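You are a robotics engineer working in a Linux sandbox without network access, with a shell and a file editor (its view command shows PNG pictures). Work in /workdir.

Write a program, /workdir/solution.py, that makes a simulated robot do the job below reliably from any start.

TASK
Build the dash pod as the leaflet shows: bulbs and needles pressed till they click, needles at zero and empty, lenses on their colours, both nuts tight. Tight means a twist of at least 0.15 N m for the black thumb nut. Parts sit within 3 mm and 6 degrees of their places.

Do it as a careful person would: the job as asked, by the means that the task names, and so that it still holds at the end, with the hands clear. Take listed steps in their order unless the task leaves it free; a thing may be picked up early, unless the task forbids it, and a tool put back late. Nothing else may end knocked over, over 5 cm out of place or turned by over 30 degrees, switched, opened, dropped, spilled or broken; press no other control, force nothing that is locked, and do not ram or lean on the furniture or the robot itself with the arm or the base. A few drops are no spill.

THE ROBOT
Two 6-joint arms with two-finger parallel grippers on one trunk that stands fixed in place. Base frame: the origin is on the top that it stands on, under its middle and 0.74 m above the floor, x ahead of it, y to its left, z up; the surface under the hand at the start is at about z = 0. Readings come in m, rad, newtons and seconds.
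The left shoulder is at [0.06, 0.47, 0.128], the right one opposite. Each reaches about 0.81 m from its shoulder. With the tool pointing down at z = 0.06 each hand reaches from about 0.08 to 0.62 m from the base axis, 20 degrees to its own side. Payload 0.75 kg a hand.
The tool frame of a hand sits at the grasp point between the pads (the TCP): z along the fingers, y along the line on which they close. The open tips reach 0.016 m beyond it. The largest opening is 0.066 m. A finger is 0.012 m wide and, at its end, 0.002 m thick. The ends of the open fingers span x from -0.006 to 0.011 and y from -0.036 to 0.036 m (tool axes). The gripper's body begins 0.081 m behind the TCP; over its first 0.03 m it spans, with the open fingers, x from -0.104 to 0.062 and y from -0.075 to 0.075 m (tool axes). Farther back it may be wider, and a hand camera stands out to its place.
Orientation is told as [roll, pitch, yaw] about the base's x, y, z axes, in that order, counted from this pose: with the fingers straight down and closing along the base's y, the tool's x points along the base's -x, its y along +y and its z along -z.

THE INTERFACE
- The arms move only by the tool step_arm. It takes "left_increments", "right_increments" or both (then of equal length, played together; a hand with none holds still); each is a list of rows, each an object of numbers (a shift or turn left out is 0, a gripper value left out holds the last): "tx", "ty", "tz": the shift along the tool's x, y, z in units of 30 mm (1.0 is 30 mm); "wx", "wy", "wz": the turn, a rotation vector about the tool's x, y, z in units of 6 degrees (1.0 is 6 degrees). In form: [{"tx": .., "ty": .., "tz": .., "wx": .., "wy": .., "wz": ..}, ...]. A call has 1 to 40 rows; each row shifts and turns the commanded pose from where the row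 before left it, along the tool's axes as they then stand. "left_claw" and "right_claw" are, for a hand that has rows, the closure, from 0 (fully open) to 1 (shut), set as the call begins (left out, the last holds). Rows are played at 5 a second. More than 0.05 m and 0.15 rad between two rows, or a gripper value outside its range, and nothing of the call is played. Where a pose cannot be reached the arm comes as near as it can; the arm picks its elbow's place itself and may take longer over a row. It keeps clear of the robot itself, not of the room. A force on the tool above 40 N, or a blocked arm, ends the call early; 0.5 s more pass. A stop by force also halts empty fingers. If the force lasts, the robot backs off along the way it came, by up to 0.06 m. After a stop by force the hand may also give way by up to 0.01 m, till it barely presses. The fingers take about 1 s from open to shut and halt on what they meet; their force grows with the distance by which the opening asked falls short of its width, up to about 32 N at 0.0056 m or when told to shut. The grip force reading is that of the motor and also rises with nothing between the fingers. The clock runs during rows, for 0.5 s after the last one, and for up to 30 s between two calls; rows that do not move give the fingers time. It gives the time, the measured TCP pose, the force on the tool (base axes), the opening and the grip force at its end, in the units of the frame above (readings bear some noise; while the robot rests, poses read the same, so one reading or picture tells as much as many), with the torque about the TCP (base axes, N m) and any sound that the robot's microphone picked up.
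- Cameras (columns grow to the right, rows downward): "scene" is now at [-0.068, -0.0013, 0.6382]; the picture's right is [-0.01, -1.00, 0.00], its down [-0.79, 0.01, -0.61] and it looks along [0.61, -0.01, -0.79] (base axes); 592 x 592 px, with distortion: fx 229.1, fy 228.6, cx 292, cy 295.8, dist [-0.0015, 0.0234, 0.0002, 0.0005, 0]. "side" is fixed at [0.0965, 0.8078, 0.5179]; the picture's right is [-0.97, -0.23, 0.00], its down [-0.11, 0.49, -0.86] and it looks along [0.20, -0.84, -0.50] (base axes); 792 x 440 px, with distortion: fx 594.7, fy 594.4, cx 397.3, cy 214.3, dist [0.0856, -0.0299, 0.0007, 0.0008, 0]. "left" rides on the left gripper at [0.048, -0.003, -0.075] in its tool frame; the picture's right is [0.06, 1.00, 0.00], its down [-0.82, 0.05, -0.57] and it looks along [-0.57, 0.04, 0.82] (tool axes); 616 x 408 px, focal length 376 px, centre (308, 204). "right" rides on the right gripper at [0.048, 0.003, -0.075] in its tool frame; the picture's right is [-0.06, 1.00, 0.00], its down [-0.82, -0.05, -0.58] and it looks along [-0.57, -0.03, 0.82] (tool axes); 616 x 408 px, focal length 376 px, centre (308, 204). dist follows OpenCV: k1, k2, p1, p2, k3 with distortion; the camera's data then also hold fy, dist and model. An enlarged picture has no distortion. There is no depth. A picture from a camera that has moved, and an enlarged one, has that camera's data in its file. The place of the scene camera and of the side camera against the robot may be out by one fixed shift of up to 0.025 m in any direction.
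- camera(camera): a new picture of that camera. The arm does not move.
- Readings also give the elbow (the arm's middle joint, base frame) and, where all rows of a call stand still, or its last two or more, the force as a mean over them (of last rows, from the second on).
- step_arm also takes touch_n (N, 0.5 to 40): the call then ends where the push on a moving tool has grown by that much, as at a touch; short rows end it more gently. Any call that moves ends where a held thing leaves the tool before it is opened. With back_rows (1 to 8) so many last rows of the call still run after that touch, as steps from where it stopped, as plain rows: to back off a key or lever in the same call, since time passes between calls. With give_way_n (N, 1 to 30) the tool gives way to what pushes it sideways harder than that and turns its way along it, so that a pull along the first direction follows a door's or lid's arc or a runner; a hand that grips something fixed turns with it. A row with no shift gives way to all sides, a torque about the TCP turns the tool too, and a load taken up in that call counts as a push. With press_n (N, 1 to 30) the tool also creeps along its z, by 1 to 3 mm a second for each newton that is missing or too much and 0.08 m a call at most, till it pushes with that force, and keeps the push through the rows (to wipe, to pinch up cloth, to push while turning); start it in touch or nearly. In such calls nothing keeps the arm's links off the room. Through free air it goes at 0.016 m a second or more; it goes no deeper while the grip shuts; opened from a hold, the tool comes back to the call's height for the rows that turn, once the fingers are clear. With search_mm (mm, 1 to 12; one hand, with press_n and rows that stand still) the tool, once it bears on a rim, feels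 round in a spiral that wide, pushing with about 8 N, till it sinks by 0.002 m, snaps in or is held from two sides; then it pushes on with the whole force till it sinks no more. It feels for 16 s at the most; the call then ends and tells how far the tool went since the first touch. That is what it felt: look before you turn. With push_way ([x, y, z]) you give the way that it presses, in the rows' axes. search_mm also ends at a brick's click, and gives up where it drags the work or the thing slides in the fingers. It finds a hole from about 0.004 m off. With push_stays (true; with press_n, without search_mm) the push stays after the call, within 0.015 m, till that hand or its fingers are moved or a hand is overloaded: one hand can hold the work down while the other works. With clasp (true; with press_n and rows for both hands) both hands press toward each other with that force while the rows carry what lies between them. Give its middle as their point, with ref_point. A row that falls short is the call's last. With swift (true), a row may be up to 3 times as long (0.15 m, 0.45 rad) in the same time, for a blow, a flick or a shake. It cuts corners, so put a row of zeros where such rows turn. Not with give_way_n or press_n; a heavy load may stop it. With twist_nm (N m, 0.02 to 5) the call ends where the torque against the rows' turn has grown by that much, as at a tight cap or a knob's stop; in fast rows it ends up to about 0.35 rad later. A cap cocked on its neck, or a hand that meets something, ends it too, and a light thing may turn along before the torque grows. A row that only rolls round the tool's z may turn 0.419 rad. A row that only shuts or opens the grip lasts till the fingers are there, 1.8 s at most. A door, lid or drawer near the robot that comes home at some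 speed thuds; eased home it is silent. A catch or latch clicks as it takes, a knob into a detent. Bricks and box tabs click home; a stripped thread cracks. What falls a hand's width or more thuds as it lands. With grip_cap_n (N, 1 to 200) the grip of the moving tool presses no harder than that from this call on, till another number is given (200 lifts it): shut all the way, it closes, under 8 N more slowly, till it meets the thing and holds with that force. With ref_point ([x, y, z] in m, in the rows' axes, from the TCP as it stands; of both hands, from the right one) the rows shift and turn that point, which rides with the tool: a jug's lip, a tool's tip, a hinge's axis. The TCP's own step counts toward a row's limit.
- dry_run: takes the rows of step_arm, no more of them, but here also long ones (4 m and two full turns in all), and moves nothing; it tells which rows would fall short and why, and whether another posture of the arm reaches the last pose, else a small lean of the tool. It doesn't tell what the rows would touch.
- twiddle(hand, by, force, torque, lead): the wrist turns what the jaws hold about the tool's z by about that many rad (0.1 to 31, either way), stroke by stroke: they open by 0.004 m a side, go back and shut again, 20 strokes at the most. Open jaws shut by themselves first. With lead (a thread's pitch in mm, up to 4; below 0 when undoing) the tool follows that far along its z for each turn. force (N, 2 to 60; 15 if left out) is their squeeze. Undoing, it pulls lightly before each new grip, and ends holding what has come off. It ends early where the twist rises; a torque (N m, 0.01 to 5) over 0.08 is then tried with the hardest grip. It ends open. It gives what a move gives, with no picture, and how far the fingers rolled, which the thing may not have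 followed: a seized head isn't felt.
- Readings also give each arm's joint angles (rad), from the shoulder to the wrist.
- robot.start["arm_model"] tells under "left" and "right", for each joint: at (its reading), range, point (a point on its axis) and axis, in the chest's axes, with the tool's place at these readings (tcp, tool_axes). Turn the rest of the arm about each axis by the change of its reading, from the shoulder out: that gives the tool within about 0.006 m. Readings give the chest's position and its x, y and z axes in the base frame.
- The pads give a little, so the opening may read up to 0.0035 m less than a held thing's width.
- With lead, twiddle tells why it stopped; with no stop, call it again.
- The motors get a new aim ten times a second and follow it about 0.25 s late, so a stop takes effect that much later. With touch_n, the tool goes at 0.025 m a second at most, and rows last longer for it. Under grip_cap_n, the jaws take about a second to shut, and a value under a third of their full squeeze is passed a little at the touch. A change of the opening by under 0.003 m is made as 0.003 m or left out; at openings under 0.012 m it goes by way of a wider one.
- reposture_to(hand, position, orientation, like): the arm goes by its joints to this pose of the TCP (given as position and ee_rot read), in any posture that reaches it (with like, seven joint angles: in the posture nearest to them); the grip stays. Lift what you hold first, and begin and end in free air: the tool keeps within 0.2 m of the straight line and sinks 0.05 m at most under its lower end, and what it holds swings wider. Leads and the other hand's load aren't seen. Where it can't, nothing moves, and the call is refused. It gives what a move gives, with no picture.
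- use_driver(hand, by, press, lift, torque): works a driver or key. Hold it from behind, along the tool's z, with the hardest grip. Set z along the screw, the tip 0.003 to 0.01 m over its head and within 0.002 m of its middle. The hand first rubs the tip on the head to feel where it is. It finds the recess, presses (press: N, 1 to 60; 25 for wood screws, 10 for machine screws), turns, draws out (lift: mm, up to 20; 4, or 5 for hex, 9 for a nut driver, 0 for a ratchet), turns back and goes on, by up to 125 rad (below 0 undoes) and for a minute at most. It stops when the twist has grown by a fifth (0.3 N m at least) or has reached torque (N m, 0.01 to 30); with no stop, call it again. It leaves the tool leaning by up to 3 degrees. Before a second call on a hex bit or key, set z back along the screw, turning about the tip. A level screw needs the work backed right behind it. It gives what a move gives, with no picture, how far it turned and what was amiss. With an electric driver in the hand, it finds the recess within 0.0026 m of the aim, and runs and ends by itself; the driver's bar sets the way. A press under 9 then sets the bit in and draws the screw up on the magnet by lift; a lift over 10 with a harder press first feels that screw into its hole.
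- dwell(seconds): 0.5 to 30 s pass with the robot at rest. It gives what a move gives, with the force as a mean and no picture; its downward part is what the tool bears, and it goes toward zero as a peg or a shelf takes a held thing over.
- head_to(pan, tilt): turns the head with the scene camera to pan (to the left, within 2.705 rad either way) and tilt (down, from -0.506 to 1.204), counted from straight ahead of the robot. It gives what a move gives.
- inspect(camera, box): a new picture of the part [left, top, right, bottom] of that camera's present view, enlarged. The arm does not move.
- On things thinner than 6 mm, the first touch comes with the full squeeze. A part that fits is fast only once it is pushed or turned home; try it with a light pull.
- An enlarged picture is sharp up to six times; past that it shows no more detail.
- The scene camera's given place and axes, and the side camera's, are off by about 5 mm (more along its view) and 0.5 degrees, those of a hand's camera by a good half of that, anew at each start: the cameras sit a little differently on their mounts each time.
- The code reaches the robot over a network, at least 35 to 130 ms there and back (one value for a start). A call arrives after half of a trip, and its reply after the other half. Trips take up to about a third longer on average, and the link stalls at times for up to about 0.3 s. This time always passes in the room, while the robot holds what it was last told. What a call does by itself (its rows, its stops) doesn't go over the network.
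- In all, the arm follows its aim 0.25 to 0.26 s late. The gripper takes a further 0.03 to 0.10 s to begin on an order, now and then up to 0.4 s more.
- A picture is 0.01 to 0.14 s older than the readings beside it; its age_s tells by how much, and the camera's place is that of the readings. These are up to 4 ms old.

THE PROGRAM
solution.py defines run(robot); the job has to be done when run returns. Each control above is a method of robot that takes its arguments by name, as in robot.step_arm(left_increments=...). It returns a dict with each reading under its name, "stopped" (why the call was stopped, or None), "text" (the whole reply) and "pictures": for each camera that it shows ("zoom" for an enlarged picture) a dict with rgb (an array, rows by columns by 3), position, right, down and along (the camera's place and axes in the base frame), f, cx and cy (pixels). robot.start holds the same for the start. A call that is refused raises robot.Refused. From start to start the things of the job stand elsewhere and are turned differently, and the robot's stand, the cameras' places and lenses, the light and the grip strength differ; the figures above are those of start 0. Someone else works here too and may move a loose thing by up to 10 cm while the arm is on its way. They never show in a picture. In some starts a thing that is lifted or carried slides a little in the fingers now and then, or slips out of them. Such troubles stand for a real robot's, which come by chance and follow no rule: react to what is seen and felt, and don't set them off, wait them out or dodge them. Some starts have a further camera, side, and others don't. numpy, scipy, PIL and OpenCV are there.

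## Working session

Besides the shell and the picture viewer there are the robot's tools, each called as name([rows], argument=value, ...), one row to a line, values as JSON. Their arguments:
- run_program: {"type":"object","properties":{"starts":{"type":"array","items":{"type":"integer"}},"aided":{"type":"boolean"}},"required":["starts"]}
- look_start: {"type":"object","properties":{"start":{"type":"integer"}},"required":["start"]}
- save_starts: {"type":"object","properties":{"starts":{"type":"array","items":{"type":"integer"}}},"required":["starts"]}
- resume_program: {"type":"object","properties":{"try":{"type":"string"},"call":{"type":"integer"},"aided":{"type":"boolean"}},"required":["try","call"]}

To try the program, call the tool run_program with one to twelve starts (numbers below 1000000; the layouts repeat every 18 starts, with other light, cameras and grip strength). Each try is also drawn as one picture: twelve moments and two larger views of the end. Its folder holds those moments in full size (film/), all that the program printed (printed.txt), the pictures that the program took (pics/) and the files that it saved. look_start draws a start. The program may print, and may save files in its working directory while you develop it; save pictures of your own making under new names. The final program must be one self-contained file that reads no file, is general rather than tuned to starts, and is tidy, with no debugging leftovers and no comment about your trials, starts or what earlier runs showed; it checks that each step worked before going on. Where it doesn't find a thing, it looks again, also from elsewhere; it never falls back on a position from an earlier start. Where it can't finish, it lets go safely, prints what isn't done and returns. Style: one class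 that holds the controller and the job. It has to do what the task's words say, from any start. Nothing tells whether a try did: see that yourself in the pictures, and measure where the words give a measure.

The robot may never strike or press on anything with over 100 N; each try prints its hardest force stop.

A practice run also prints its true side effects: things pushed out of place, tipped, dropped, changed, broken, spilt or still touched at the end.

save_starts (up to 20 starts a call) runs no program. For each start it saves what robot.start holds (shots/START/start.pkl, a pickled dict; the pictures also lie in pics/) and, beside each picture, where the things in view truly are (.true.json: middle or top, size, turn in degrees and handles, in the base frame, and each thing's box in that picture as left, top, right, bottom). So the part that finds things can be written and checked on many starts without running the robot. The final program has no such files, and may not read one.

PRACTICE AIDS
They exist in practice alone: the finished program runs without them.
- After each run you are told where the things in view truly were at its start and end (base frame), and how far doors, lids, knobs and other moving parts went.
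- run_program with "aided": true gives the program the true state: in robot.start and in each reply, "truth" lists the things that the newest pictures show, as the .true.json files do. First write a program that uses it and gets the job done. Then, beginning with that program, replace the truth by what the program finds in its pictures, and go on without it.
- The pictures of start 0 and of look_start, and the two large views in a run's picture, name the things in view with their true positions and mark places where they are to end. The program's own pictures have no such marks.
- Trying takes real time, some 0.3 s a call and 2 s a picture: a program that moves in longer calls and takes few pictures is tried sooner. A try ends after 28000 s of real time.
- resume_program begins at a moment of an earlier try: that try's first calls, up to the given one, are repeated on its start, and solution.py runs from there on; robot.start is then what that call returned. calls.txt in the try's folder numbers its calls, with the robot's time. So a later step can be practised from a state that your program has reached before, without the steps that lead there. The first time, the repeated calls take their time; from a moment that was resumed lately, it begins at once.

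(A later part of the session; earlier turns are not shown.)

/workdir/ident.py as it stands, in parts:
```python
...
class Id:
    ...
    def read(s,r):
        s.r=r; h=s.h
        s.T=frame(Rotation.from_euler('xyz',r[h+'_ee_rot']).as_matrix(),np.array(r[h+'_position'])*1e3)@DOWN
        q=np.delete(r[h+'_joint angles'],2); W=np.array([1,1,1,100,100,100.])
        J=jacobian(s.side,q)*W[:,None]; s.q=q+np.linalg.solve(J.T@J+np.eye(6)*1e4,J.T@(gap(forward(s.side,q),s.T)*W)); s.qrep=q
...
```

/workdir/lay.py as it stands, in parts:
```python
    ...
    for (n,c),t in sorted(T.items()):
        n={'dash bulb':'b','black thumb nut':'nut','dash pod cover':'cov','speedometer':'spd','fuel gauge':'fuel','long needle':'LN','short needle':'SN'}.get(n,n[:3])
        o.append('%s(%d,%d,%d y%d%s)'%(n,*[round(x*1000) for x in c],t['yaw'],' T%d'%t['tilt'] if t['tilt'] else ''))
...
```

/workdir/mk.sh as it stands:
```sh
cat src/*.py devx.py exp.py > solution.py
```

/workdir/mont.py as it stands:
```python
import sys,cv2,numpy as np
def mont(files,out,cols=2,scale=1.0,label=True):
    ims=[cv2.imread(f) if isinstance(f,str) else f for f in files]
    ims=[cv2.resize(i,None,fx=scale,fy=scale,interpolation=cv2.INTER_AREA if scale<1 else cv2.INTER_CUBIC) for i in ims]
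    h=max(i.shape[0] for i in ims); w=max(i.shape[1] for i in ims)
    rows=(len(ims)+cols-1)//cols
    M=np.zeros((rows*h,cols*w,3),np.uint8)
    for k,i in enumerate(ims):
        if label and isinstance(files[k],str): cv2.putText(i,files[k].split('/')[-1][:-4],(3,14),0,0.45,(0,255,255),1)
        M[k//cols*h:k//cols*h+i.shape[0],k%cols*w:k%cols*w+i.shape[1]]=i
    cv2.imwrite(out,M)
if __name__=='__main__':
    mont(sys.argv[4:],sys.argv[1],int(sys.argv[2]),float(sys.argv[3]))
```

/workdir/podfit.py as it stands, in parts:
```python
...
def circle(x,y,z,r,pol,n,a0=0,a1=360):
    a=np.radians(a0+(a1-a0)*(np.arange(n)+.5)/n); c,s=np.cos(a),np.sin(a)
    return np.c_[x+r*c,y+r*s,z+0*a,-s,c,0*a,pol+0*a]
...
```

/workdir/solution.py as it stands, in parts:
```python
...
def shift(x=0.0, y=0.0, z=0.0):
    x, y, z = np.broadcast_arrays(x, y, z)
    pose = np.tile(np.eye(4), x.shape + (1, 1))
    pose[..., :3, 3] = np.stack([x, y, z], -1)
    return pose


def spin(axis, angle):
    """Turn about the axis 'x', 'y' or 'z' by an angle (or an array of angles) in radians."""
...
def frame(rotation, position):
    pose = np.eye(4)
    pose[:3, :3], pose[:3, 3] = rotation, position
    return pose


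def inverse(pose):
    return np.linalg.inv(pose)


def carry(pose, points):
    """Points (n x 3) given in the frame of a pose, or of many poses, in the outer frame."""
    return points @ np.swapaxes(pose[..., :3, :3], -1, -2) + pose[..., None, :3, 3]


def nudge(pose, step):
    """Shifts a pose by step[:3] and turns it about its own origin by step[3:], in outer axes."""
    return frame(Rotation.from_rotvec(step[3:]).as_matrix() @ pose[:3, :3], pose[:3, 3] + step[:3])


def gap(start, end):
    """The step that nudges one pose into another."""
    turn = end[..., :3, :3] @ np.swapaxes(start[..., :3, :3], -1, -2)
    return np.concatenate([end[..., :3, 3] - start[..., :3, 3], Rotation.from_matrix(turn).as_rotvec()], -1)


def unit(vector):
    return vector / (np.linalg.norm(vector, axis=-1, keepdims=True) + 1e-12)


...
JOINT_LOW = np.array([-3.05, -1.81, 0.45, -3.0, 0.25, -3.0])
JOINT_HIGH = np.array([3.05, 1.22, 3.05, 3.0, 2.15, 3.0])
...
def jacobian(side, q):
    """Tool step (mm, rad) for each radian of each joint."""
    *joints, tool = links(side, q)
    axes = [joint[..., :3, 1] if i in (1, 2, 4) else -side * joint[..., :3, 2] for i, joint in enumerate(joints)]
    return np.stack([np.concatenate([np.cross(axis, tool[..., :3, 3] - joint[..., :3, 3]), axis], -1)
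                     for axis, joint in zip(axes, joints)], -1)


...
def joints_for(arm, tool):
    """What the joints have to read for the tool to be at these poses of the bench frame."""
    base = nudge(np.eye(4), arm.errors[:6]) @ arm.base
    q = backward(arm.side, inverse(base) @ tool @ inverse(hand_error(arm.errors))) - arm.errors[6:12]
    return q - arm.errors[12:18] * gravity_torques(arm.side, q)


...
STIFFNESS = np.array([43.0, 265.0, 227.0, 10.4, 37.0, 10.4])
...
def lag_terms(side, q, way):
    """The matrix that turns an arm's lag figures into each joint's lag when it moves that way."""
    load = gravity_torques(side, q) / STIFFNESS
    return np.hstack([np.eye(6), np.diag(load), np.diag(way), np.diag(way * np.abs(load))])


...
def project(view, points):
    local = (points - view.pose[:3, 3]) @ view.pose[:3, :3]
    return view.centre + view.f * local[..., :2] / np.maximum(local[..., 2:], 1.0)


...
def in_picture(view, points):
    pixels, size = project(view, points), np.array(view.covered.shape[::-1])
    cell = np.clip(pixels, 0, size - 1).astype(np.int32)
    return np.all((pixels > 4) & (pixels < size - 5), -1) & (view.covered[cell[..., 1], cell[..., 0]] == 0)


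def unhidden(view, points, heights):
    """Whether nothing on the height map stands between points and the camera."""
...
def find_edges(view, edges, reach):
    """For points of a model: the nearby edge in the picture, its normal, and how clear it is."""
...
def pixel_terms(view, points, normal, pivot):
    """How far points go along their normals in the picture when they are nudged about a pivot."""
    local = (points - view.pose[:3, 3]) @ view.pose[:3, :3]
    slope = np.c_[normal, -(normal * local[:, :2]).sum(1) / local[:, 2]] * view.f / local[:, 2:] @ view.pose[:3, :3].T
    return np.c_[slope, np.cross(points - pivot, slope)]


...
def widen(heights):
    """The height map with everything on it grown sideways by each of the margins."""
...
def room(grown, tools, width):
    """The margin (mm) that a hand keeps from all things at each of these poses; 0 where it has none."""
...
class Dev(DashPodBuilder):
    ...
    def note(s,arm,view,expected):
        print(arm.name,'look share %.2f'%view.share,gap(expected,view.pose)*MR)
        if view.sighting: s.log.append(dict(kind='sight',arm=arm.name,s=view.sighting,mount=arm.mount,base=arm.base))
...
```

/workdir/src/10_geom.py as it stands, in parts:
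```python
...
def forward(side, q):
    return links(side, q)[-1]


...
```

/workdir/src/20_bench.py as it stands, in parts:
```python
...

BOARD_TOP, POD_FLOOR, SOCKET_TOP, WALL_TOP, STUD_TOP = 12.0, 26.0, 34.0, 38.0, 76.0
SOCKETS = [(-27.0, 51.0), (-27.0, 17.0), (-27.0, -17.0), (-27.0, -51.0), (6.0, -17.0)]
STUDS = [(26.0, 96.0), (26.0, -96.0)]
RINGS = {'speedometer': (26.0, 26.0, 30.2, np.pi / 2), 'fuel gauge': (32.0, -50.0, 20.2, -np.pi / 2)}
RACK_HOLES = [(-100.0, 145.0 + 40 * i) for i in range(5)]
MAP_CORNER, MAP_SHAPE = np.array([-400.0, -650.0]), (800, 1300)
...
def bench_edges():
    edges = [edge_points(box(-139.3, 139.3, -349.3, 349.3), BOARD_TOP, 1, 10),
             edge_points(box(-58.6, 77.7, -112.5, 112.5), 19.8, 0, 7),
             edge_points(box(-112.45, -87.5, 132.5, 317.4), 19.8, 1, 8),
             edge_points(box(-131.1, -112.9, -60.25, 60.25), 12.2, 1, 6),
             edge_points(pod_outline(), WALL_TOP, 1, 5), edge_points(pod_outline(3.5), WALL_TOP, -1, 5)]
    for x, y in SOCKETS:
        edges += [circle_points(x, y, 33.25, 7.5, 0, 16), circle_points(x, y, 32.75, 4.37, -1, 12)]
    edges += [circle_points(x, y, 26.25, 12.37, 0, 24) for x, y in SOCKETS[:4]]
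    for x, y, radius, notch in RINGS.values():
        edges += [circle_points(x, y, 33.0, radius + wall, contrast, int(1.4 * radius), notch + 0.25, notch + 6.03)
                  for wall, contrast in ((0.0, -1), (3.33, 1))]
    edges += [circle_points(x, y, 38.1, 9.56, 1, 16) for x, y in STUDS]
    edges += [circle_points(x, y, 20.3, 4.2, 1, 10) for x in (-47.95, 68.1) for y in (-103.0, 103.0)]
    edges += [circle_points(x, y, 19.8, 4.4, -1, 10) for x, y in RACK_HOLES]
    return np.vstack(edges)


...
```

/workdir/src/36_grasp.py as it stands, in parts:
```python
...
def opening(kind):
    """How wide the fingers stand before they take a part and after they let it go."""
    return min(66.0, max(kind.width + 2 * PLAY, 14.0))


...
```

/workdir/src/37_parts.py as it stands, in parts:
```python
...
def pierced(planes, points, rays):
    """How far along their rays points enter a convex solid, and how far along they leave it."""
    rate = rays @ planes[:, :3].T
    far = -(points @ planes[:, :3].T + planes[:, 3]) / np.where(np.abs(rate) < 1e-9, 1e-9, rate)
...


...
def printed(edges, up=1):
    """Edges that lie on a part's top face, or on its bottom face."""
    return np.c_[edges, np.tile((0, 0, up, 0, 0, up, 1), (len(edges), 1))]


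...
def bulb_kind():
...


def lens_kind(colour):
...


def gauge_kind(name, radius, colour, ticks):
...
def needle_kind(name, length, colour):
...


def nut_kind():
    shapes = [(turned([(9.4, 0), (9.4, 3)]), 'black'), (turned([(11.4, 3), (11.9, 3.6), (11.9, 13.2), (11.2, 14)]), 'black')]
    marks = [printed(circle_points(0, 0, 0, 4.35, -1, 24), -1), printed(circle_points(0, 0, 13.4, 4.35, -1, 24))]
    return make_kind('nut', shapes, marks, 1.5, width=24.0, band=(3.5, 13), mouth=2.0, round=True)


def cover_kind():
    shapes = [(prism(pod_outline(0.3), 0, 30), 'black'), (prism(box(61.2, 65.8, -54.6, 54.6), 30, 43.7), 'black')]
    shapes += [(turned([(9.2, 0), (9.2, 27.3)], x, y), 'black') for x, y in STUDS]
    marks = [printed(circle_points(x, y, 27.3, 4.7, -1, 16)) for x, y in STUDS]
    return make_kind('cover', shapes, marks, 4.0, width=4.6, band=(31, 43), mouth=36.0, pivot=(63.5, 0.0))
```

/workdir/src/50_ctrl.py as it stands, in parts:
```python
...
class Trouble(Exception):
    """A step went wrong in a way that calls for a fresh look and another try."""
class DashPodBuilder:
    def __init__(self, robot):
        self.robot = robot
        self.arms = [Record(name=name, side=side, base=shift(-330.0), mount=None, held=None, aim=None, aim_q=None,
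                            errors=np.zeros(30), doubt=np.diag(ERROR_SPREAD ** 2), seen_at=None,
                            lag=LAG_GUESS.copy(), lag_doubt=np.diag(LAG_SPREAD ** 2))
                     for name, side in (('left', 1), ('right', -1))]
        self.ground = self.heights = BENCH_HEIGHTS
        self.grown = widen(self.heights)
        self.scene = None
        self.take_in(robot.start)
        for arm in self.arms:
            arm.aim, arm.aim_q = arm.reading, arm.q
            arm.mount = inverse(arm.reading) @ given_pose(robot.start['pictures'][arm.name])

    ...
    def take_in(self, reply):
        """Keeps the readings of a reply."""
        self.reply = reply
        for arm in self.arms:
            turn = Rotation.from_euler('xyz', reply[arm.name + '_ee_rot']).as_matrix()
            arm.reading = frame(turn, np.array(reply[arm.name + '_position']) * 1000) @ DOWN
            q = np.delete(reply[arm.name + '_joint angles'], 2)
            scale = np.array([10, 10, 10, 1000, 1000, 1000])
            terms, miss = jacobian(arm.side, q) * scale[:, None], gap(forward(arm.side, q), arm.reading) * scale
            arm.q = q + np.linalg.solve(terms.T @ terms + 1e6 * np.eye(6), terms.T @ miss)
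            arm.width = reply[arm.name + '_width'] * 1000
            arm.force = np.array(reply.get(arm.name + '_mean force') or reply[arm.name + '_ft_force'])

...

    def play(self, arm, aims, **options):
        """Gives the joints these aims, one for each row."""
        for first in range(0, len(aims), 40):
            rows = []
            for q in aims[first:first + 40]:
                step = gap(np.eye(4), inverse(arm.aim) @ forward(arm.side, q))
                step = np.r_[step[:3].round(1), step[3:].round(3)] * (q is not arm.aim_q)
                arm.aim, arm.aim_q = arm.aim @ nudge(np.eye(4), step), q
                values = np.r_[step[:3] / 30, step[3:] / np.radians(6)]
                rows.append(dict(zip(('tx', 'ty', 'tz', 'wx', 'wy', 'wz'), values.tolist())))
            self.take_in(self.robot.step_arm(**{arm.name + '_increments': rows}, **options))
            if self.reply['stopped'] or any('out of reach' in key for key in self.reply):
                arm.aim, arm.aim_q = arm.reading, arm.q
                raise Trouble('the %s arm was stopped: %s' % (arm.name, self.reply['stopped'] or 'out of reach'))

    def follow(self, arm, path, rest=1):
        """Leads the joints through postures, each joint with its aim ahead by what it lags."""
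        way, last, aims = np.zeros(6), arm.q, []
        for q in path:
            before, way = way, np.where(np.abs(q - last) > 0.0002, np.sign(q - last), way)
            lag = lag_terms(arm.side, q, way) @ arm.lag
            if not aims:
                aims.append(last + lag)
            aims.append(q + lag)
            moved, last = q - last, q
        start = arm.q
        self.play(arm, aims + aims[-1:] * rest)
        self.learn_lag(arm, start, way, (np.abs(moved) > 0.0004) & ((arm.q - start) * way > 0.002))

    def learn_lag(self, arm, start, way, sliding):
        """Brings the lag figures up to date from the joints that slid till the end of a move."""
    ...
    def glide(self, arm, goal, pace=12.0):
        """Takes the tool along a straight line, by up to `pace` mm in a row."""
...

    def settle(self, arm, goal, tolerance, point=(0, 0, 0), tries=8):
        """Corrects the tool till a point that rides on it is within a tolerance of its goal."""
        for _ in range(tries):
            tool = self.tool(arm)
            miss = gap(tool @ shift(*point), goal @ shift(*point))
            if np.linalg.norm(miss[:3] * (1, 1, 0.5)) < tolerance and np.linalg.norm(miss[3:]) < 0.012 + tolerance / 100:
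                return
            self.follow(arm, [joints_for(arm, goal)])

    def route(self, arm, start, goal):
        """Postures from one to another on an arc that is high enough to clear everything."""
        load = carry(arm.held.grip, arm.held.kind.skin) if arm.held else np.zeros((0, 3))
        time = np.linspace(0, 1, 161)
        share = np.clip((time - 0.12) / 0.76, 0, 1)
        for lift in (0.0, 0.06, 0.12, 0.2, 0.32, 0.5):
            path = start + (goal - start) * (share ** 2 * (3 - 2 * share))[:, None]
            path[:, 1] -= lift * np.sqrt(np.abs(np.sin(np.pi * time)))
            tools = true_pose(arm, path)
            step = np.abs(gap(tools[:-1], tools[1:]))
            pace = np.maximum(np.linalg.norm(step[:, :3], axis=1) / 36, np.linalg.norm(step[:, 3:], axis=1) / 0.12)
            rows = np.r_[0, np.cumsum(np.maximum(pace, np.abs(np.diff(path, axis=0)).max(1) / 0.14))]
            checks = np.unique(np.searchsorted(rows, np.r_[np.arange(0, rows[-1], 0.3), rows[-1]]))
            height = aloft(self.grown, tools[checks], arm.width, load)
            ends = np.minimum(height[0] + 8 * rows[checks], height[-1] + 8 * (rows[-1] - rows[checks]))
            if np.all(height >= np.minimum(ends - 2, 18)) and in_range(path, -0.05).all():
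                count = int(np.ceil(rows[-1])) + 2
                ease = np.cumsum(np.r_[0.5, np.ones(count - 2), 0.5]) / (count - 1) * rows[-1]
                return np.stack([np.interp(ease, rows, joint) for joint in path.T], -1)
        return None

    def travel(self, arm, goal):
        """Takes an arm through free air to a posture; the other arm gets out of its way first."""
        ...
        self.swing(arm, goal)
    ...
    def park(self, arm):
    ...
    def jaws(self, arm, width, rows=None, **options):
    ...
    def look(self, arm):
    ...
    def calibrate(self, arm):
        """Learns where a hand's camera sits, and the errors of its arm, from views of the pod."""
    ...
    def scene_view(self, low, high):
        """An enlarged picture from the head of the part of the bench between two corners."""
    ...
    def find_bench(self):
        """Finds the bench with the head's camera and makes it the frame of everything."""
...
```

```bash
cd /workdir && python3 - <<'E'
s=open('src/37_parts.py').read()
s=s.replace("return np.c_[edges, np.tile((0, 0, up, 0, 0, up, 1), (len(edges), 1))]","return np.c_[edges[:, :6], up * edges[:, 6], np.tile((0, 0, up, 0, 0, up, 1), (len(edges), 1))]")
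s=s.replace("4.35, -1, 24","4.35, 0, 24").replace("4.7, -1, 16","4.7, 0, 16")
s+='''def parts_list():
    """The parts in the order of the leaflet, each with the pose in which it has to end."""
    bulb, nut = bulb_kind(), nut_kind()
    seats = [(bulb, shift(*SOCKETS[i], SOCKET_TOP - 7)) for i in (3, 4, 2, 1, 0)]
    seats += [(lens_kind(colour), shift(*place, POD_FLOOR))
              for colour, place in zip(('orange', 'red', 'blue', 'green'), SOCKETS[3::-1])]
    fuel, speed = (shift(x, y, POD_FLOOR) @ spin('z', notch) for x, y, _, notch in RINGS)
    seats += [(gauge_kind('fuel gauge', 20, 'white', (20, 160)), fuel),
              (gauge_kind('speedometer', 30, 'brass', range(-225, 46, 45)), speed),
              (needle_kind('short needle', 16, 'orange'), fuel @ shift(z=24.0) @ spin('z', np.radians(160))),
              (needle_kind('long needle', 26, 'red'), speed @ shift(z=24.0) @ spin('z', np.radians(45))),
              (cover_kind(), shift(z=WALL_TOP))]
    seats += [(nut, shift(x, y, STUD_TOP - 1.2)) for x, y in STUDS]
    return [Record(kind=kind, seat=seat, pose=None, grip=None, done=False, tries=0) for kind, seat in seats]


def paint_part(heights, kind, pose):
    """Raises a height map to the top of a part."""
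    for piece in kind.pieces:
        corners = carry(pose, piece.corners)
        low = np.clip(np.floor(corners[:, :2].min(0) - MAP_CORNER).astype(int), 0, MAP_SHAPE)
        high = np.clip(np.ceil(corners[:, :2].max(0) - MAP_CORNER).astype(int) + 1, 0, MAP_SHAPE)
        cells = np.mgrid[low[0]:high[0], low[1]:high[1]].reshape(2, -1)
        floor = carry(inverse(pose), np.c_[cells.T + MAP_CORNER, np.zeros(cells.shape[1])])
        enter, leave = pierced(piece.planes - (0, 0, 0, 0.2), floor, pose[None, 2, :3])
        heights[tuple(cells)] = np.maximum(heights[tuple(cells)], np.where(enter < leave, leave, 0))


def shown_edges(view, kind, pose, heights):
    """The edges of a part that a view shows, in the bench frame."""
    edges = kind.edges
    rays = unit(carry(inverse(pose), view.pose[None, :3, 3]) - edges[:, :3])
    first, second = (rays * edges[:, 7:10]).sum(1) > 0, (rays * edges[:, 10:13]).sum(1) > 0
    shown = np.flatnonzero((first != second) | (first & (edges[:, 13] > 0)))
    for piece in kind.pieces:
        enter, leave = pierced(piece.planes + (0, 0, 0, 0.12), edges[shown, :3], rays[shown])
        shown = shown[np.maximum(enter, 0) >= leave]
    edges = np.c_[carry(pose, edges[shown, :3]), edges[shown, 3:6] @ pose[:3, :3].T, edges[shown, 6]]
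    edges = edges[in_picture(view, edges[:, :3])]
    return edges[unhidden(view, edges[:, :3] + (0, 0, 1.0), heights)]


def fit_part(views, kind, pose, heights, spread, reaches):
    """Moves a part till its edges lie on those of some views; also gives the share that was met."""
    to_middle = shift(*kind.middle)
    guess = middle = pose @ to_middle
    prior, share = np.linalg.inv(spread), 0.0
    for reach in reaches:
        pose, sets = middle @ inverse(to_middle), []
        for view in views:
            edges = shown_edges(view, kind, pose, heights)
            pixels = max(1.5, reach * view.f / np.linalg.norm(middle[:3, 3] - view.pose[:3, 3]))
            if len(edges) >= 12:
                sets.append((view, carry(inverse(middle), edges[:, :3]), pixels, *find_edges(view, edges, pixels)))
        if not sets:
            return guess @ inverse(to_middle), 0.0
        for _ in range(3):
            information, pull, met = prior, prior @ gap(middle, guess), []
            for view, local, pixels, found, normal, clear in sets:
                points = carry(middle, local)
                miss = ((found - project(view, points)) * normal).sum(1)
                weight = 0.5 * clear / (1 + (miss / (0.3 * pixels)) ** 2) ** 2
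                terms = pixel_terms(view, points, normal, middle[:3, 3])
                information, pull = information + terms.T @ (terms * weight[:, None]), pull + terms.T @ (weight * miss)
                met.append(clear * (np.abs(miss) < 0.5 * pixels))
            middle, share = nudge(middle, np.linalg.solve(information, pull)), np.concatenate(met).mean()
    return middle @ inverse(to_middle), share


def spread_along(axes, shifts, turns):
    """The covariance of a pose that is uncertain by so much along and about the axes of another."""
    both = np.kron(np.eye(2), axes[:3, :3])
    return both @ np.diag(np.r_[shifts, turns] ** 2) @ both.T


'''
open('src/37_parts.py','w').write(s)
s=open('src/20_bench.py').read()
s=s.replace("RINGS = {'speedometer': (26.0, 26.0, 30.2, np.pi / 2), 'fuel gauge': (32.0, -50.0, 20.2, -np.pi / 2)}","RINGS = [(32.0, -50.0, 20.2, -np.pi / 2), (26.0, 26.0, 30.2, np.pi / 2)]").replace("RINGS.values()","RINGS").replace("38.0, 76.0","38.0, 74.0")
open('src/20_bench.py','w').write(s)
s=open('src/50_ctrl.py').read()
s=s.replace("carry(arm.held.grip, arm.held.kind.skin)","carry(arm.held.grip, arm.held.kind.skin)")
s=s.replace("        self.scene = None\n","        self.scene = None\n        self.parts = parts_list()\n")
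s=s.replace("""    def follow(self, arm, path, rest=1):""","""    def follow(self, arm, path, rest=1, free=True):""")
s=s.replace("""        self.learn_lag(arm, start, way, (np""","""        self.learn_lag(arm, start, way, free & (np""")
open('src/50_ctrl.py','w').write(s)
E
cat > src/60_plan.py <<'E'
    # ------------------------------------------------------------ planning

    def remap(self, without=None):
        """Draws the height map anew, with every part that lies somewhere but one."""
        self.heights = self.ground.copy()
        for part in self.parts:
            if part.pose is not None and part is not without:
                paint_part(self.heights, part.kind, part.pose)
        self.grown = widen(self.heights)

    def stance_costs(self, tools, width):
        """How ill each of these tool poses suits each arm; infinite where it cannot get there."""
        q = np.array([joints_for(arm, np.array([tools, shift(z=45.0) @ tools])) for arm in self.arms])
        slack = np.nan_to_num(np.minimum(q - JOINT_LOW, JOINT_HIGH - q).min((1, 3)))
        costs = np.where(slack > 0.05, 0.2 / np.maximum(slack, 0.05), np.inf) + 4 * (1 + tools[:, 2, 2])
        alive = np.isfinite(costs).any(0)
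        margin = room(self.grown, tools[alive], width)
        costs[:, alive] += np.where(margin > 0, 3 / np.maximum(margin, 1), np.inf)
        return costs

    def grasp_costs(self, kind, pose, wanted=True):
        """The cost of each grasp of a part at a pose: by arm, turn and variant."""
        tools = pose @ kind.grasps
        alive = np.isfinite(kind.grasp_costs) & (tools[..., 2, 2] < -0.5) & (np.abs(tools[..., 2, 1]) < 0.5) & wanted
        costs = np.full((2, *alive.shape), np.inf)
        costs[:, alive] = self.stance_costs(tools[alive], opening(kind)) + kind.grasp_costs[alive] / 2
        return costs

    def best_grasp(self, part):
        kind = part.kind
        onward = self.grasp_costs(kind, part.seat, kind.name != 'nut' or np.abs(kind.grasps[..., 2, 2]) > 0.999)
        if kind.round:
            onward = onward.min(1, keepdims=True)
        costs = self.grasp_costs(kind, part.pose) + onward
        if not np.isfinite(costs).any():
            raise Trouble('no grasp was found for the %s' % kind.name)
        side, turn, variant = np.unravel_index(costs.argmin(), costs.shape)
        self.note('grasp', kind.name, side, turn, variant, costs.min())
        return self.arms[side], kind.grasps[turn, variant]

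    def best_turn(self, arm, part, pose):
        """The pose, turned about its axis if the part is round, that suits the hand that holds it best."""
        poses = pose @ spin('z', TURNS if part.kind.round else TURNS[:1])
        costs = self.stance_costs(poses @ inverse(part.grip), opening(part.kind))[self.arms.index(arm)]
        return poses[costs.argmin()], costs.min()

E
cat > src/70_hand.py <<'E'
    # ------------------------------------------------------------ handling

    def refit(self, arm, part):
        """Measures a part that lies before a hand."""
        view = self.look(arm)
        spread = spread_along(np.eye(4), (3, 3, 1), (0.1, 0.1, 0.15))
        pose, share = fit_part([view], part.kind, part.pose, self.heights, spread, (3, 2, 1.2, 0.8, 0.5))
        self.note('refit', part, view, pose, share)
        part.pose = pose

    def check_grip(self, arm, part):
        """Measures how a part sits in the hand."""
        view = self.look(arm)
        tool = self.tool(arm)
        spread = spread_along(tool, (1.5, 0.4, 1.5), (0.03, 0.15, 0.1))
        pose, share = fit_part([view], part.kind, tool @ part.grip, self.heights, spread, (2.5, 1.5, 1.0, 0.6, 0.5))
        self.note('grip', part, view, pose, share, tool @ part.grip)
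        part.grip = inverse(tool) @ pose

    def pick(self, part):
        self.remap(part)
        arm, grasp = self.best_grasp(part)
        self.remap()
        self.jaws(arm, opening(part.kind))
        self.travel(arm, joints_for(arm, shift(z=30.0) @ part.pose @ grasp))
        self.remap(part)
        self.refit(arm, part)
        self.glide(arm, shift(z=6.0) @ part.pose @ grasp, 8)
        self.refit(arm, part)
        self.glide(arm, part.pose @ grasp, 3)
        self.settle(arm, part.pose @ grasp, 0.8, tries=3)
        self.note('at grasp', arm, part.pose @ grasp)
        self.jaws(arm, 0, rows=5)
        self.note('closed', arm, part.pose @ grasp)
        arm.held, part.grip, part.pose = part, inverse(self.tool(arm)) @ part.pose, None
        self.glide(arm, shift(z=30.0) @ self.tool(arm), 8)
        self.check_grip(arm, part)
        return arm

    def push(self, arm, goal, force, rows):
        """Leads the tool to a pose and has it lean downward there with a force."""
        q = joints_for(arm, goal)
        q = q - force * jacobian(arm.side, q)[2] / 1000 / STIFFNESS
        self.follow(arm, np.linspace(arm.q, q, rows + 1)[1:], free=False)

    def ease(self, arm):
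        """Takes the load off the tool where it is."""
        self.play(arm, list(np.linspace(arm.aim_q, arm.q + lag_terms(arm.side, arm.q, np.zeros(6)) @ arm.lag, 4)[1:]))

    def let_go(self, arm, part):
        self.ease(arm)
        part.pose, arm.held = self.tool(arm) @ part.grip, None
        self.jaws(arm, opening(part.kind), rows=4)
        self.glide(arm, shift(z=30.0) @ self.tool(arm), 8)

    def insert(self, arm, part):
        kind = part.kind
        seat, cost = self.best_turn(arm, part, part.seat)
        self.travel(arm, joints_for(arm, shift(z=kind.mouth + 22) @ seat @ inverse(part.grip)))
        self.check_grip(arm, part)
        self.glide(arm, shift(z=kind.mouth + 5) @ seat @ inverse(part.grip), 6)
        self.check_grip(arm, part)
        self.glide(arm, shift(z=kind.mouth + 2) @ seat @ inverse(part.grip), 2)
        self.settle(arm, shift(z=kind.mouth + 2) @ seat @ inverse(part.grip), 0.6, part.grip[:3, 3])
        self.note('over', arm, part, seat)
        self.push(arm, seat @ inverse(part.grip), 0, int(kind.mouth / 2.5) + 2)
        self.note('pushed', arm, part, seat, 0)
        for force in (3, 8, 14, 20, 26) if kind.clicks else (3,):
            self.push(arm, seat @ inverse(part.grip), force, 3)
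            self.note('pushed', arm, part, seat, force)
            if 'click' in self.reply['text']:
                break
        self.ease(arm)
        self.check_grip(arm, part)
        self.note('pushed', arm, part, seat, -1)

E
cat > devx.py <<'E'
import pickle,time,os,json
np.set_printoptions(precision=2,suppress=True,linewidth=200)
MR=np.array([1,1,1,1e3,1e3,1e3]); DG=np.array([1,1,1,57.3,57.3,57.3])
ORG={s:o for ss,o in (((0,7,10,14),(350,-10)),((1,2,13,16),(350,-60)),((4,6,8),(350,40)),((3,11),(350,90)),((9,17),(250,-10)),((12,),(300,-10)),((5,),(300,20)),((15,),(300,40))) for s in ss}
def overlay(view,kind,pose,H,size=300):
    e=shown_edges(view,kind,pose,H); c=project(view,carry(pose,kind.skin)); s=np.ptp(c,axis=0).max()*1.5+20; lo=(c.min(0)+c.max(0))/2-s/2; sc=size/s
    im=cv2.warpAffine((255*(view.image[:,:,::-1]/255)**.8).astype(np.uint8),np.array([[sc,0,-lo[0]*sc],[0,sc,-lo[1]*sc]]),(size,size),flags=cv2.INTER_CUBIC)
    for a in (project(view,e[::2,:3])-lo)*sc: cv2.circle(im,tuple((a*16).astype(int).tolist()),8,(0,255,0),-1,cv2.LINE_AA,4)
    return im
class Dev(DashPodBuilder):
    def __init__(s,robot):
        s.st=int(os.getcwd().split('start')[-1]); s.log=[]; s.t0=time.time(); s.f=open('log.txt','w'); s.n=0; os.makedirs('ov',exist_ok=True)
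        super().__init__(robot)
    def p(s,*a): print('%.0f'%s.reply['time'],*a,file=s.f,flush=True)
    def take_in(s,reply):
        super().take_in(reply)
        x={k:v for k,v in reply.items() if not k.startswith(('left_','right_','chest','head')) and k not in('time','text','pictures','truth') and v}
        if x: s.p('   REPLY',x)
    def note(s,tag,*a):
        if not isinstance(tag,str):
            view,expected=a; s.p('   look',tag.name,'share %.2f'%view.share,gap(expected,view.pose)*MR); return
        if tag in('refit','grip'):
            part,view,pose,share=a[:4]; old=a[4] if len(a)>4 else part.pose; M=shift(*part.kind.middle); s.n+=1
            im=overlay(view,part.kind,pose,s.heights); cv2.putText(im,'%d %s %.2f'%(s.n,tag,share),(3,14),0,.5,(0,0,255),1); cv2.imwrite('ov/%03d.jpg'%s.n,im)
            s.p(tag,'#%d'%s.n,part.kind.name,'share %.2f'%share,'moved',gap(old@M,pose@M)*DG,'at',pose[:3,3])
        elif tag in('at grasp','closed'): s.p(tag,gap(a[1],s.tool(a[0]))*DG,'w %.1f'%a[0].width,'F',a[0].force)
        elif tag in('over','pushed'): s.p(tag,*a[3:],gap(a[2],s.tool(a[0])@a[1].grip)*DG,'w %.1f'%a[0].width,'F',a[0].force)
        else: s.p(tag,*a)
    def truth(s):
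        tr=s.robot.camera(camera='scene')['truth']; tr=tr['things'] if isinstance(tr,dict) else tr
        for t in tr: t['c']=np.array(t['centre'])*1e3-np.r_[ORG[s.st%18],0]
        return tr
    def from_truth(s):
        names={'bulb':'dash bulb','nut':'black thumb nut','cover':'dash pod cover'}; tr=s.truth(); tr.sort(key=lambda t:t['tilt'])
        for p in s.parts:
            n=names.get(p.kind.name,p.kind.name.replace(' lens',' lamp lens')); t=next(t for t in tr if t['name']==n); tr.remove(t); k=p.kind
            if not t['tilt']:
                P=spin('z',np.radians(t['yaw']+90))@frame(p.seat[:3,:3],(0,0,0)); c=carry(frame(p.seat[:3,:3],(0,0,0)),np.vstack([q.corners for q in k.pieces]))
                p.pose=shift(*t['c'])@spin('z',np.radians(t['yaw']+90))@shift(*-(c.min(0)+c.max(0))/2)@frame(p.seat[:3,:3],(0,0,0))
            else:
                v=s.scene_view(t['c'][:2]-60,t['c'][:2]+60); out=[]
                for az in range(0,360,20):
                  for yaw in ([0] if k.round else range(0,360,30)):
                    P=shift(*t['c'])@spin('z',np.radians(az))@spin('y',np.radians(t['tilt']))@spin('z',np.radians(yaw))@shift(*-k.middle)
                    out.append(fit_part([v],k,P,s.ground,spread_along(np.eye(4),(1,1,.3),(.01,.01,.2)),(1.5,1) if k.round else (2,))[::-1])
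                p.pose=max(out,key=lambda a:a[0])[1]
        s.remap()
    def save(s): pickle.dump(s.log,open('log.pkl','wb'))
    def dump(s,name):
        pickle.dump(dict(arms=[{k:v for k,v in vars(a).items() if k!='held'} for a in s.arms],held=[s.parts.index(a.held) if a.held else None for a in s.arms] if 0 else None,ground=s.ground,scene=s.scene,parts=[{k:v for k,v in vars(p).items() if k!='kind'} for p in s.parts]),open('/workdir/tmp/st_%s_%d.pkl'%(name,s.st),'wb'))
    def load(s,name):
        d=pickle.load(open('/workdir/tmp/st_%s_%d.pkl'%(name,s.st),'rb')); s.ground=d['ground']; s.scene=d['scene']
        for a,b in zip(s.arms+s.parts,d['arms']+d['parts']): vars(a).update(b)
        s.remap()
E
cat > exp.py <<'E'
def run(robot):
    d=Dev(robot)
    for a in d.arms: d.park(a)
    d.find_bench(); d.from_truth()
    for a in d.arms: d.calibrate(a)
    d.dump('cal'); robot.dwell(seconds=0.5)
    for p in d.parts[:13]:
        try:
            a=d.pick(p); d.insert(a,p); d.let_go(a,p); d.refit(a,p); d.remap()
            t=min(d.truth(),key=lambda t:np.linalg.norm(t['c']-carry(p.seat,p.kind.middle[None])[0])); d.p('TRUTH',t['name'],t['c'],t['tilt'],t['yaw'])
        except Trouble as e: d.p('TROUBLE',e); print(e)
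        if any(a.held for a in d.arms): break
E
sh mk.sh; python3 -c "exec(open('solution.py').read()); print(len(parts_list()))"
```

```text
16
```

run_program(starts=[7], aided=true)

```text
start 7: the program crashed; ended at 154 s after 87 calls; force stops 0; side effects: dp housing is still touched; dp bulb0 is still touched; picture: runs/017_start7/film.png
truly, at the start (base frame, m): green lamp lens middle [0.424, 0.26, 0.027], turned -6.0 degrees; blue lamp lens middle [0.315, 0.15, 0.027], turned -90.0 degrees; red lamp lens middle [0.417, 0.334, 0.027], turned -154.0 degrees; orange lamp lens middle [0.314, 0.231, 0.027], turned 79.0 degrees; speedometer middle [0.41, 0.183, 0.027], turned -90.0 degrees; fuel gauge middle [0.292, 0.337, 0.027], turned -98.0 degrees; dash pod cover middle [0.411, -0.248, 0.034], turned -90.0 degrees; dash bulb middle [0.25, 0.295, 0.025], turned -90.0 degrees; dash bulb middle [0.25, 0.255, 0.025], turned -90.0 degrees; dash bulb middle [0.25, 0.215, 0.025], turned -90.0 degrees; dash bulb middle [0.227, 0.161, 0.018], turned 8.0 degrees; dash bulb middle [0.25, 0.135, 0.025], turned -90.0 degrees; long needle middle [0.251, -0.147, 0.017], turned -171.0 degrees; short needle middle [0.288, -0.247, 0.017], turned 139.0 degrees; black thumb nut middle [0.191, -0.266, 0.012], turned 88.0 degrees; black thumb nut middle [0.321, -0.339, 0.019], turned -111.0 degrees
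truly, at the end (base frame, m): green lamp lens middle [0.424, 0.26, 0.027], turned -6.0 degrees; blue lamp lens middle [0.315, 0.15, 0.027], turned -90.0 degrees; red lamp lens middle [0.417, 0.334, 0.027], turned -154.0 degrees; orange lamp lens middle [0.314, 0.231, 0.027], turned 79.0 degrees; speedometer middle [0.41, 0.183, 0.027], turned -90.0 degrees; fuel gauge middle [0.292, 0.337, 0.027], turned -98.0 degrees; dash pod cover middle [0.411, -0.248, 0.034], turned -90.0 degrees; dash bulb middle [0.323, -0.061, 0.039], turned -178.0 degrees; dash bulb middle [0.25, 0.255, 0.025], turned -90.0 degrees; dash bulb middle [0.25, 0.215, 0.025], turned -90.0 degrees; dash bulb middle [0.227, 0.161, 0.018], turned 8.0 degrees; dash bulb middle [0.25, 0.135, 0.025], turned -90.0 degrees; long needle middle [0.251, -0.147, 0.017], turned -171.0 degrees; short needle middle [0.288, -0.247, 0.017], turned 139.0 degrees; black thumb nut middle [0.191, -0.266, 0.012], turned 88.0 degrees; black thumb nut middle [0.321, -0.339, 0.019], turned -111.0 degrees
Traceback (most recent call last):
  File "solution.py", line 1162, in run
    a=d.pick(p); d.insert(a,p); d.let_go(a,p); d.refit(a,p); d.remap()
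                 ~~~~~~~~^^^^^
  File "solution.py", line 1092, in insert
    self.push(arm, seat @ inverse(part.grip), force, 3)
    ~~~~~~~~~^^^^^^^^^^^^^^^^^^^^^^^^^^^^^^^^^^^^^^^^^^
  File "solution.py", line 1067, in push
    self.follow(arm, np.linspace(arm.q, q, rows + 1)[1:], free=False)
    ~~~~~~~~~~~^^^^^^^^^^^^^^^^^^^^^^^^^^^^^^^^^^^^^^^^^^^^^^^^^^^^^^
  File "solution.py", line 773, in follow
    self.play(arm, aims + aims[-1:] * rest)
    ~~~~~~~~~^^^^^^^^^^^^^^^^^^^^^^^^^^^^^^
  File "solution.py", line 757, in play
    self.take_in(self.robot.step_arm(**{arm.name + '_increments': rows}, **options))
                 ~~~~~~~~~~~~~~~~~~~^^^^^^^^^^^^^^^^^^^^^^^^^^^^^^^^^^^^^^^^^^^^^^^
Refused: row 1 steps farther than a row can; nothing moved
```

```bash
cd /workdir && cat runs/017_start7/log.txt | tail -n +15; tail -22 runs/017_start7/calls.txt | cut -c1-200; python3 mont.py tmp/m.png 5 1 runs/017_start7/ov/*.jpg
```

```text
45    REPLY {"left joints allow a turn about the tool's z of": [4.014, -1.92]}
49    REPLY {"left joints allow a turn about the tool's z of": [4.712, -1.396]}
50    REPLY {"left joints allow a turn about the tool's z of": [4.712, -1.396]}
54    REPLY {"left joints allow a turn about the tool's z of": [4.712, -1.396]}
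55    REPLY {"left joints allow a turn about the tool's z of": [4.712, -1.396]}
55    look left share 0.84 [-18.06 -28.25   0.64  23.31 -52.62 -43.39]
55    look left share 0.88 [ 1.34 -1.05  0.89 23.31 -1.49  7.55]
55    look left share 0.88 [ 0.22  0.9   0.02 -0.85  0.81  0.21]
55    look left share 0.90 [-0.54  0.23 -0.95 -1.87 -0.83 -0.71]
55    look left share 0.84 [-0.22 -0.44  0.16 -0.92  0.22  0.34]
55    look left share 0.88 [ 0.2  -0.17 -0.06  0.17  0.47  0.86]
55    look left share 0.86 [-0.01  0.11 -0.05  0.58  0.91 -1.04]
56    REPLY {"right joints allow a turn about the tool's z of": [2.967, -2.967]}
62    REPLY {"left joints allow a turn about the tool's z of": [2.967, -2.967]}
70    REPLY {"right joints allow a turn about the tool's z of": [5.76, -0.175]}
71    REPLY {"right joints allow a turn about the tool's z of": [5.76, -0.175]}
72    REPLY {"right joints allow a turn about the tool's z of": [5.76, -0.175]}
76    REPLY {"right joints allow a turn about the tool's z of": [5.76, -0.175]}
77    REPLY {"right joints allow a turn about the tool's z of": [5.76, -0.175]}
82    REPLY {"right joints allow a turn about the tool's z of": [4.712, -1.222]}
83    REPLY {"right joints allow a turn about the tool's z of": [4.712, -1.222]}
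88    REPLY {"right joints allow a turn about the tool's z of": [4.538, -1.571]}
89    REPLY {"right joints allow a turn about the tool's z of": [4.538, -1.571]}
95    REPLY {"right joints allow a turn about the tool's z of": [1.92, -4.014]}
96    REPLY {"right joints allow a turn about the tool's z of": [1.92, -4.014]}
100    REPLY {"right joints allow a turn about the tool's z of": [1.745, -4.363]}
101    REPLY {"right joints allow a turn about the tool's z of": [1.745, -4.363]}
105    REPLY {"right joints allow a turn about the tool's z of": [1.222, -4.712]}
106    REPLY {"right joints allow a turn about the tool's z of": [1.222, -4.712]}
106    look right share 0.90 [-15.83 -11.88   0.42 -22.82 -46.86  72.41]
106    look right share 0.88 [ -2.32   3.67   0.41 -10.4  -15.57 -10.07]
106    look right share 0.79 [ 0.33 -0.74  0.33 -2.27 -1.92 -1.99]
106    look right share 0.89 [ 0.11 -0.52 -0.22  1.63  0.33  1.09]
106    look right share 0.86 [-0.56  0.91 -0.17  2.26 -0.83 -1.16]
106    look right share 0.88 [-0.19  0.01  0.4   0.5  -0.52  0.07]
106    look right share 0.88 [-0.06 -0.02 -0.08 -1.48 -1.14 -0.12]
106 grasp bulb 0 18 23 3.7936039143427784
110    REPLY {"left joints allow a turn about the tool's z of": [2.967, -2.967]}
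115    REPLY {"right joints allow a turn about the tool's z of": [2.967, -2.967]}
120    REPLY {"left joints allow a turn about the tool's z of": [2.443, -3.491]}
120    look left share 0.81 [-0.15 -0.3  -0.31 -2.66 -0.34 -1.09]
120 refit #1 bulb share 0.85 moved [-0.01 -0.07  0.08 -2.17 -0.35  0.1 ] at [-99.94 304.47  12.89]
122    REPLY {"left joints allow a turn about the tool's z of": [2.443, -3.491]}
122    look left share 0.69 [ 0.21 -0.04  0.01 -1.28 -1.53 -1.5 ]
122 refit #2 bulb share 0.74 moved [-0.15 -0.28 -0.08 -1.73 -0.95  0.04] at [-99.89 303.82  12.83]
123    REPLY {"left joints allow a turn about the tool's z of": [2.443, -3.491]}
125    REPLY {"left joints allow a turn about the tool's z of": [2.443, -3.491]}
125 at grasp [-0.03  0.54 -0.54 -0.06  0.04  0.21] w 17.7 F [-0.5 -0.6  3.6]
126    REPLY {"left joints allow a turn about the tool's z of": [2.443, -3.491]}
126 closed [-0.03  0.74 -0.87 -0.03  0.14  0.25] w 10.2 F [-0.9   0.57  1.76]
128    REPLY {"left joints allow a turn about the tool's z of": [2.443, -3.491]}
128    look left share 0.88 [-0.01  0.43 -0.37 -0.8   0.51 -1.49]
128 grip #3 bulb share 0.88 moved [-0.07  0.65 -0.01 -3.47 -0.81  1.57] at [-100.23  305.16   41.96]
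133    REPLY {"left joints allow a turn about the tool's z of": [1.047, -4.887]}
133    look left share 0.81 [-0.1   0.11  0.19 -0.23 -0.27  1.48]
133 grip #4 bulb share 0.82 moved [-0.13  0.1  -0.06 -0.34  1.59  0.58] at [-27.55 -51.39  55.52]
134    REPLY {"left joints allow a turn about the tool's z of": [1.222, -4.887]}
134    look left share 0.80 [-0.19 -0.09 -0.03  1.82 -0.48 -0.03]
134 grip #5 bulb share 0.79 moved [-0.1   0.07  0.09 -0.31  0.2   0.44] at [-26.01 -51.    38.85]
136    REPLY {"left joints allow a turn about the tool's z of": [1.222, -4.887]}
137    REPLY {"left joints allow a turn about the tool's z of": [1.222, -4.887]}
138    REPLY {"left joints allow a turn about the tool's z of": [1.222, -4.887]}
140    REPLY {"left joints allow a turn about the tool's z of": [1.222, -4.887]}
141    REPLY {"left joints allow a turn about the tool's z of": [1.222, -4.887]}
142    REPLY {"left joints allow a turn about the tool's z of": [1.222, -4.887]}
143    REPLY {"left joints allow a turn about the tool's z of": [1.222, -4.887]}
144    REPLY {"left joints allow a turn about the tool's z of": [1.222, -4.887]}
145    REPLY {"left joints allow a turn about the tool's z of": [1.222, -4.887]}
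145 over [-0.52 -0.93 10.35 -0.13 -0.24 -0.24] w 10.2 F [-4.4 14.6 -1.4]
147    REPLY {"left joints allow a turn about the tool's z of": [1.222, -4.887]}
147 pushed 0 [ 0.18 -1.21  6.41  0.11 -0.74 -0.29] w 10.2 F [ 1.8 -8.  10.2]
149    REPLY {"left joints allow a turn about the tool's z of": [1.222, -4.887]}
149 pushed 3 [-0.47  0.16  0.83  0.06  0.54  0.47] w 10.2 F [-1.3  4.2  9.5]
150    REPLY {"left joints allow a turn about the tool's z of": [1.222, -4.887]}
150 pushed 8 [-0.42 -0.41  0.48 -0.46  1.3   1.02] w 10.2 F [ 2.5 -3.  16.5]
152    REPLY {"left joints allow a turn about the tool's z of": [1.222, -4.887], 'heard': 'snap'}
152 pushed 14 [-0.57 -0.21 -0.64 -1.39  2.98  1.78] w 10.2 F [ 7.4 -9.6 20.6]
153    REPLY {"left joints allow a turn about the tool's z of": [1.222, -4.887]}
153 pushed 20 [-0.91 -0.29 -0.84 -1.95  4.23  2.03] w 10.2 F [  8.9 -10.2  26.9]
65 124.6 s step_arm
66 126.4 s step_arm
67 128.2 s step_arm
68 128.2 s camera
69 132.8 s step_arm
70 132.9 s camera
71 134.5 s step_arm
72 134.6 s camera
73 136.0 s step_arm
74 137.2 s step_arm
75 138.3 s step_arm
76 139.5 s step_arm
77 140.7 s step_arm
78 141.9 s step_arm
79 143.0 s step_arm
80 144.2 s step_arm
81 145.4 s step_arm
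82 147.1 s step_arm
83 148.7 s step_arm
84 150.3 s step_arm
85 151.8 s step_arm
86 153.4 s step_arm
```

View /workdir/tmp/m.png

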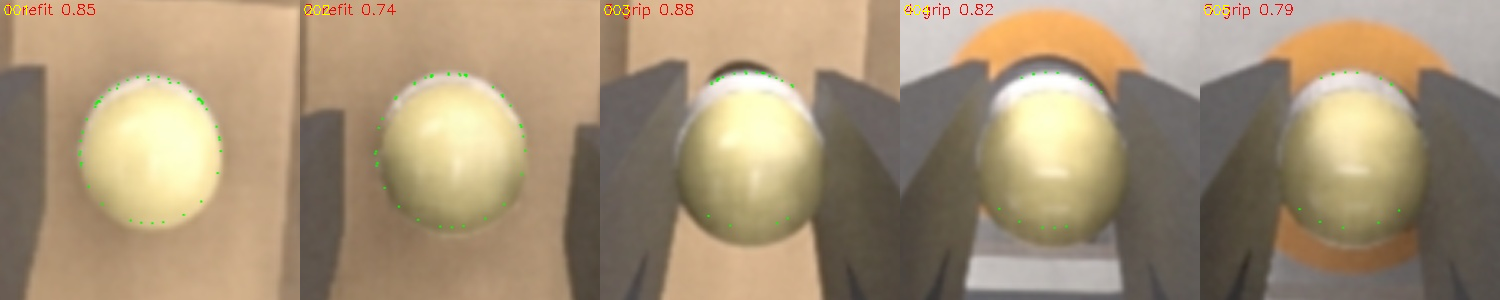

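```bash
cd /workdir && python3 - <<'E'
s=open('src/50_ctrl.py').read()
old=s[s.index("    def play("):s.index("    def follow(")]
new='''    def play(self, arm, aims, **options):
        """Gives the joints these aims, one for each row; long steps get rows in between."""
        postures = [arm.aim_q]
        for q in aims:
            step = gap(forward(arm.side, postures[-1]), forward(arm.side, q))
            count = int(max(np.linalg.norm(step[:3]) / 44, np.linalg.norm(step[3:]) / 0.135)) + 1
            postures += [*np.linspace(postures[-1], q, count + 1)[1:-1], q]
        for first in range(1, len(postures), 40):
            rows = []
            for q in postures[first:first + 40]:
                step = gap(np.eye(4), inverse(arm.aim) @ forward(arm.side, q))
                step = np.r_[step[:3].round(1), step[3:].round(3)] * (q is not arm.aim_q)
                arm.aim, arm.aim_q = arm.aim @ nudge(np.eye(4), step), q
                values = np.r_[step[:3] / 30, step[3:] / np.radians(6)]
                rows.append(dict(zip(('tx', 'ty', 'tz', 'wx', 'wy', 'wz'), values.tolist())))
            self.take_in(self.robot.step_arm(**{arm.name + '_increments': rows}, **options))
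            if self.reply['stopped'] or any('out of reach' in key for key in self.reply):
                arm.aim, arm.aim_q = arm.reading, arm.q
                raise Trouble('the %s arm was stopped: %s' % (arm.name, self.reply['stopped'] or 'out of reach'))

'''
s=s.replace(old,new)
s=s.replace("def follow(self, arm, path, rest=1, free=True):","def follow(self, arm, path, rest=1):").replace("way, free & (np","way, (np")
old=s[s.index("    def settle("):s.index("    def route(")]
new='''    def settle(self, arm, goal, tolerance, point=(0, 0, 0), tries=6):
        """Lowers the tool to a goal, again and again till a point that rides on it is near enough."""
        for attempt in range(tries):
            self.follow(arm, joints_for(arm, shift(z=np.array([4.0, 2.0, 0.0])) @ goal))
            miss = gap(self.tool(arm) @ shift(*point), goal @ shift(*point))
            self.note('settle', arm, goal, miss)
            if np.linalg.norm(miss * (1, 1, 0.4, 20, 20, 20)) < tolerance * (1 + 0.1 * attempt):
                return

'''
s=s.replace(old,new)
s=s.replace("""            arm.force = np""","""            arm.torque = np.array(reply[arm.name + '_ft_torque'])
            arm.force = np""")
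s=s.replace("""        self.reply = reply
""","""        self.reply = reply
        self.heard += reply.get('heard') or ''
""").replace("        self.scene = None\n","        self.scene, self.heard = None, ''\n")
open('src/50_ctrl.py','w').write(s)
s=open('src/70_hand.py').read()
s=s.replace("""        q = q - force * jacobian(arm.side, q)[2] / 1000 / STIFFNESS
        self.follow(arm, np.linspace(arm.q, q, rows + 1)[1:], free=False)
""","""        give = -force * jacobian(arm.side, q)[2] / 1000 / STIFFNESS
        way = np.clip((q + give - arm.q) / 0.003, -1, 1)
        aims = list(np.linspace(arm.aim_q, q + give + lag_terms(arm.side, q, way) @ arm.lag, rows + 1)[1:])
        self.play(arm, aims + aims[-1:])
""")
s=s.replace("""        self.glide(arm, shift(z=kind.mouth + 2) @ seat @ inverse(part.grip), 2)
""","").replace("""        self.glide(arm, part.pose @ grasp, 3)
""","").replace("if 'click' in self.reply['text']:","if self.heard:").replace("        self.note('over'","        self.heard = ''\n        self.note('over'")
s=s.replace("self.note('refit', part, view, pose, share)","self.note('refit', part, view, pose, share, part.pose, spread)").replace("share, tool @ part.grip)","share, tool @ part.grip, spread)")
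open('src/70_hand.py','w').write(s)
s=open('devx.py').read()
s=s.replace("'chest','head')","'chest','head','left j','right j')").replace("k not in('time'","k not in('time'")
s=s.replace("""        super().__init__(robot)""","""        if 'left' not in robot.start.get('pictures',{}):
            robot.start['pictures']={c:robot.camera(camera=c)['pictures'][c] for c in('left','right')}
        super().__init__(robot)""")
s=s.replace("s.n+=1\n","s.n+=1\n            s.log.append(dict(kind='fit',n=s.n,tag=tag,name=part.kind.name,view=dict(vars(view),image=view.image.round().astype(np.uint8)),old=old,new=pose,spread=a[5]))\n")
s=s.replace("        elif tag in('over','pushed'): s.p(","        elif tag=='settle': s.p('   settle',a[2]*DG,'dq',(joints_for(a[0],a[1])-a[0].q)*1e3)\n        elif tag in('over','pushed'): s.log.append(dict(kind='push',tag=tag,F=a[3:],**{k:getattr(a[0],k) for k in('side','q','aim_q','force','torque','lag')})); s.p(")
s=s.replace("e[::2,:3]","e[:,:3]")
open('devx.py','w').write(s)
E
cat > exp.py <<'E'
def run(robot):
    d=Dev(robot)
    if robot.start['time']>5: d.load('cal')
    else:
        for a in d.arms: d.park(a)
        d.find_bench(); d.from_truth()
        for a in d.arms: d.calibrate(a)
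        d.dump('cal'); robot.dwell(seconds=0.5)
    try:
      for p in d.parts[:13]:
        try:
            a=d.pick(p); d.insert(a,p); d.let_go(a,p); d.refit(a,p); d.remap()
            t=min(d.truth(),key=lambda t:np.linalg.norm(t['c']-carry(p.seat,p.kind.middle[None])[0])); d.p('TRUTH',t['name'],t['c'],t['tilt'],t['yaw'])
        except Trouble as e: d.p('TROUBLE',e); print(e)
        if any(a.held for a in d.arms): break
    finally: d.save()
E
sh mk.sh; grep dwell runs/017_start7/calls.txt
```

```text
57 107.6 s dwell
```

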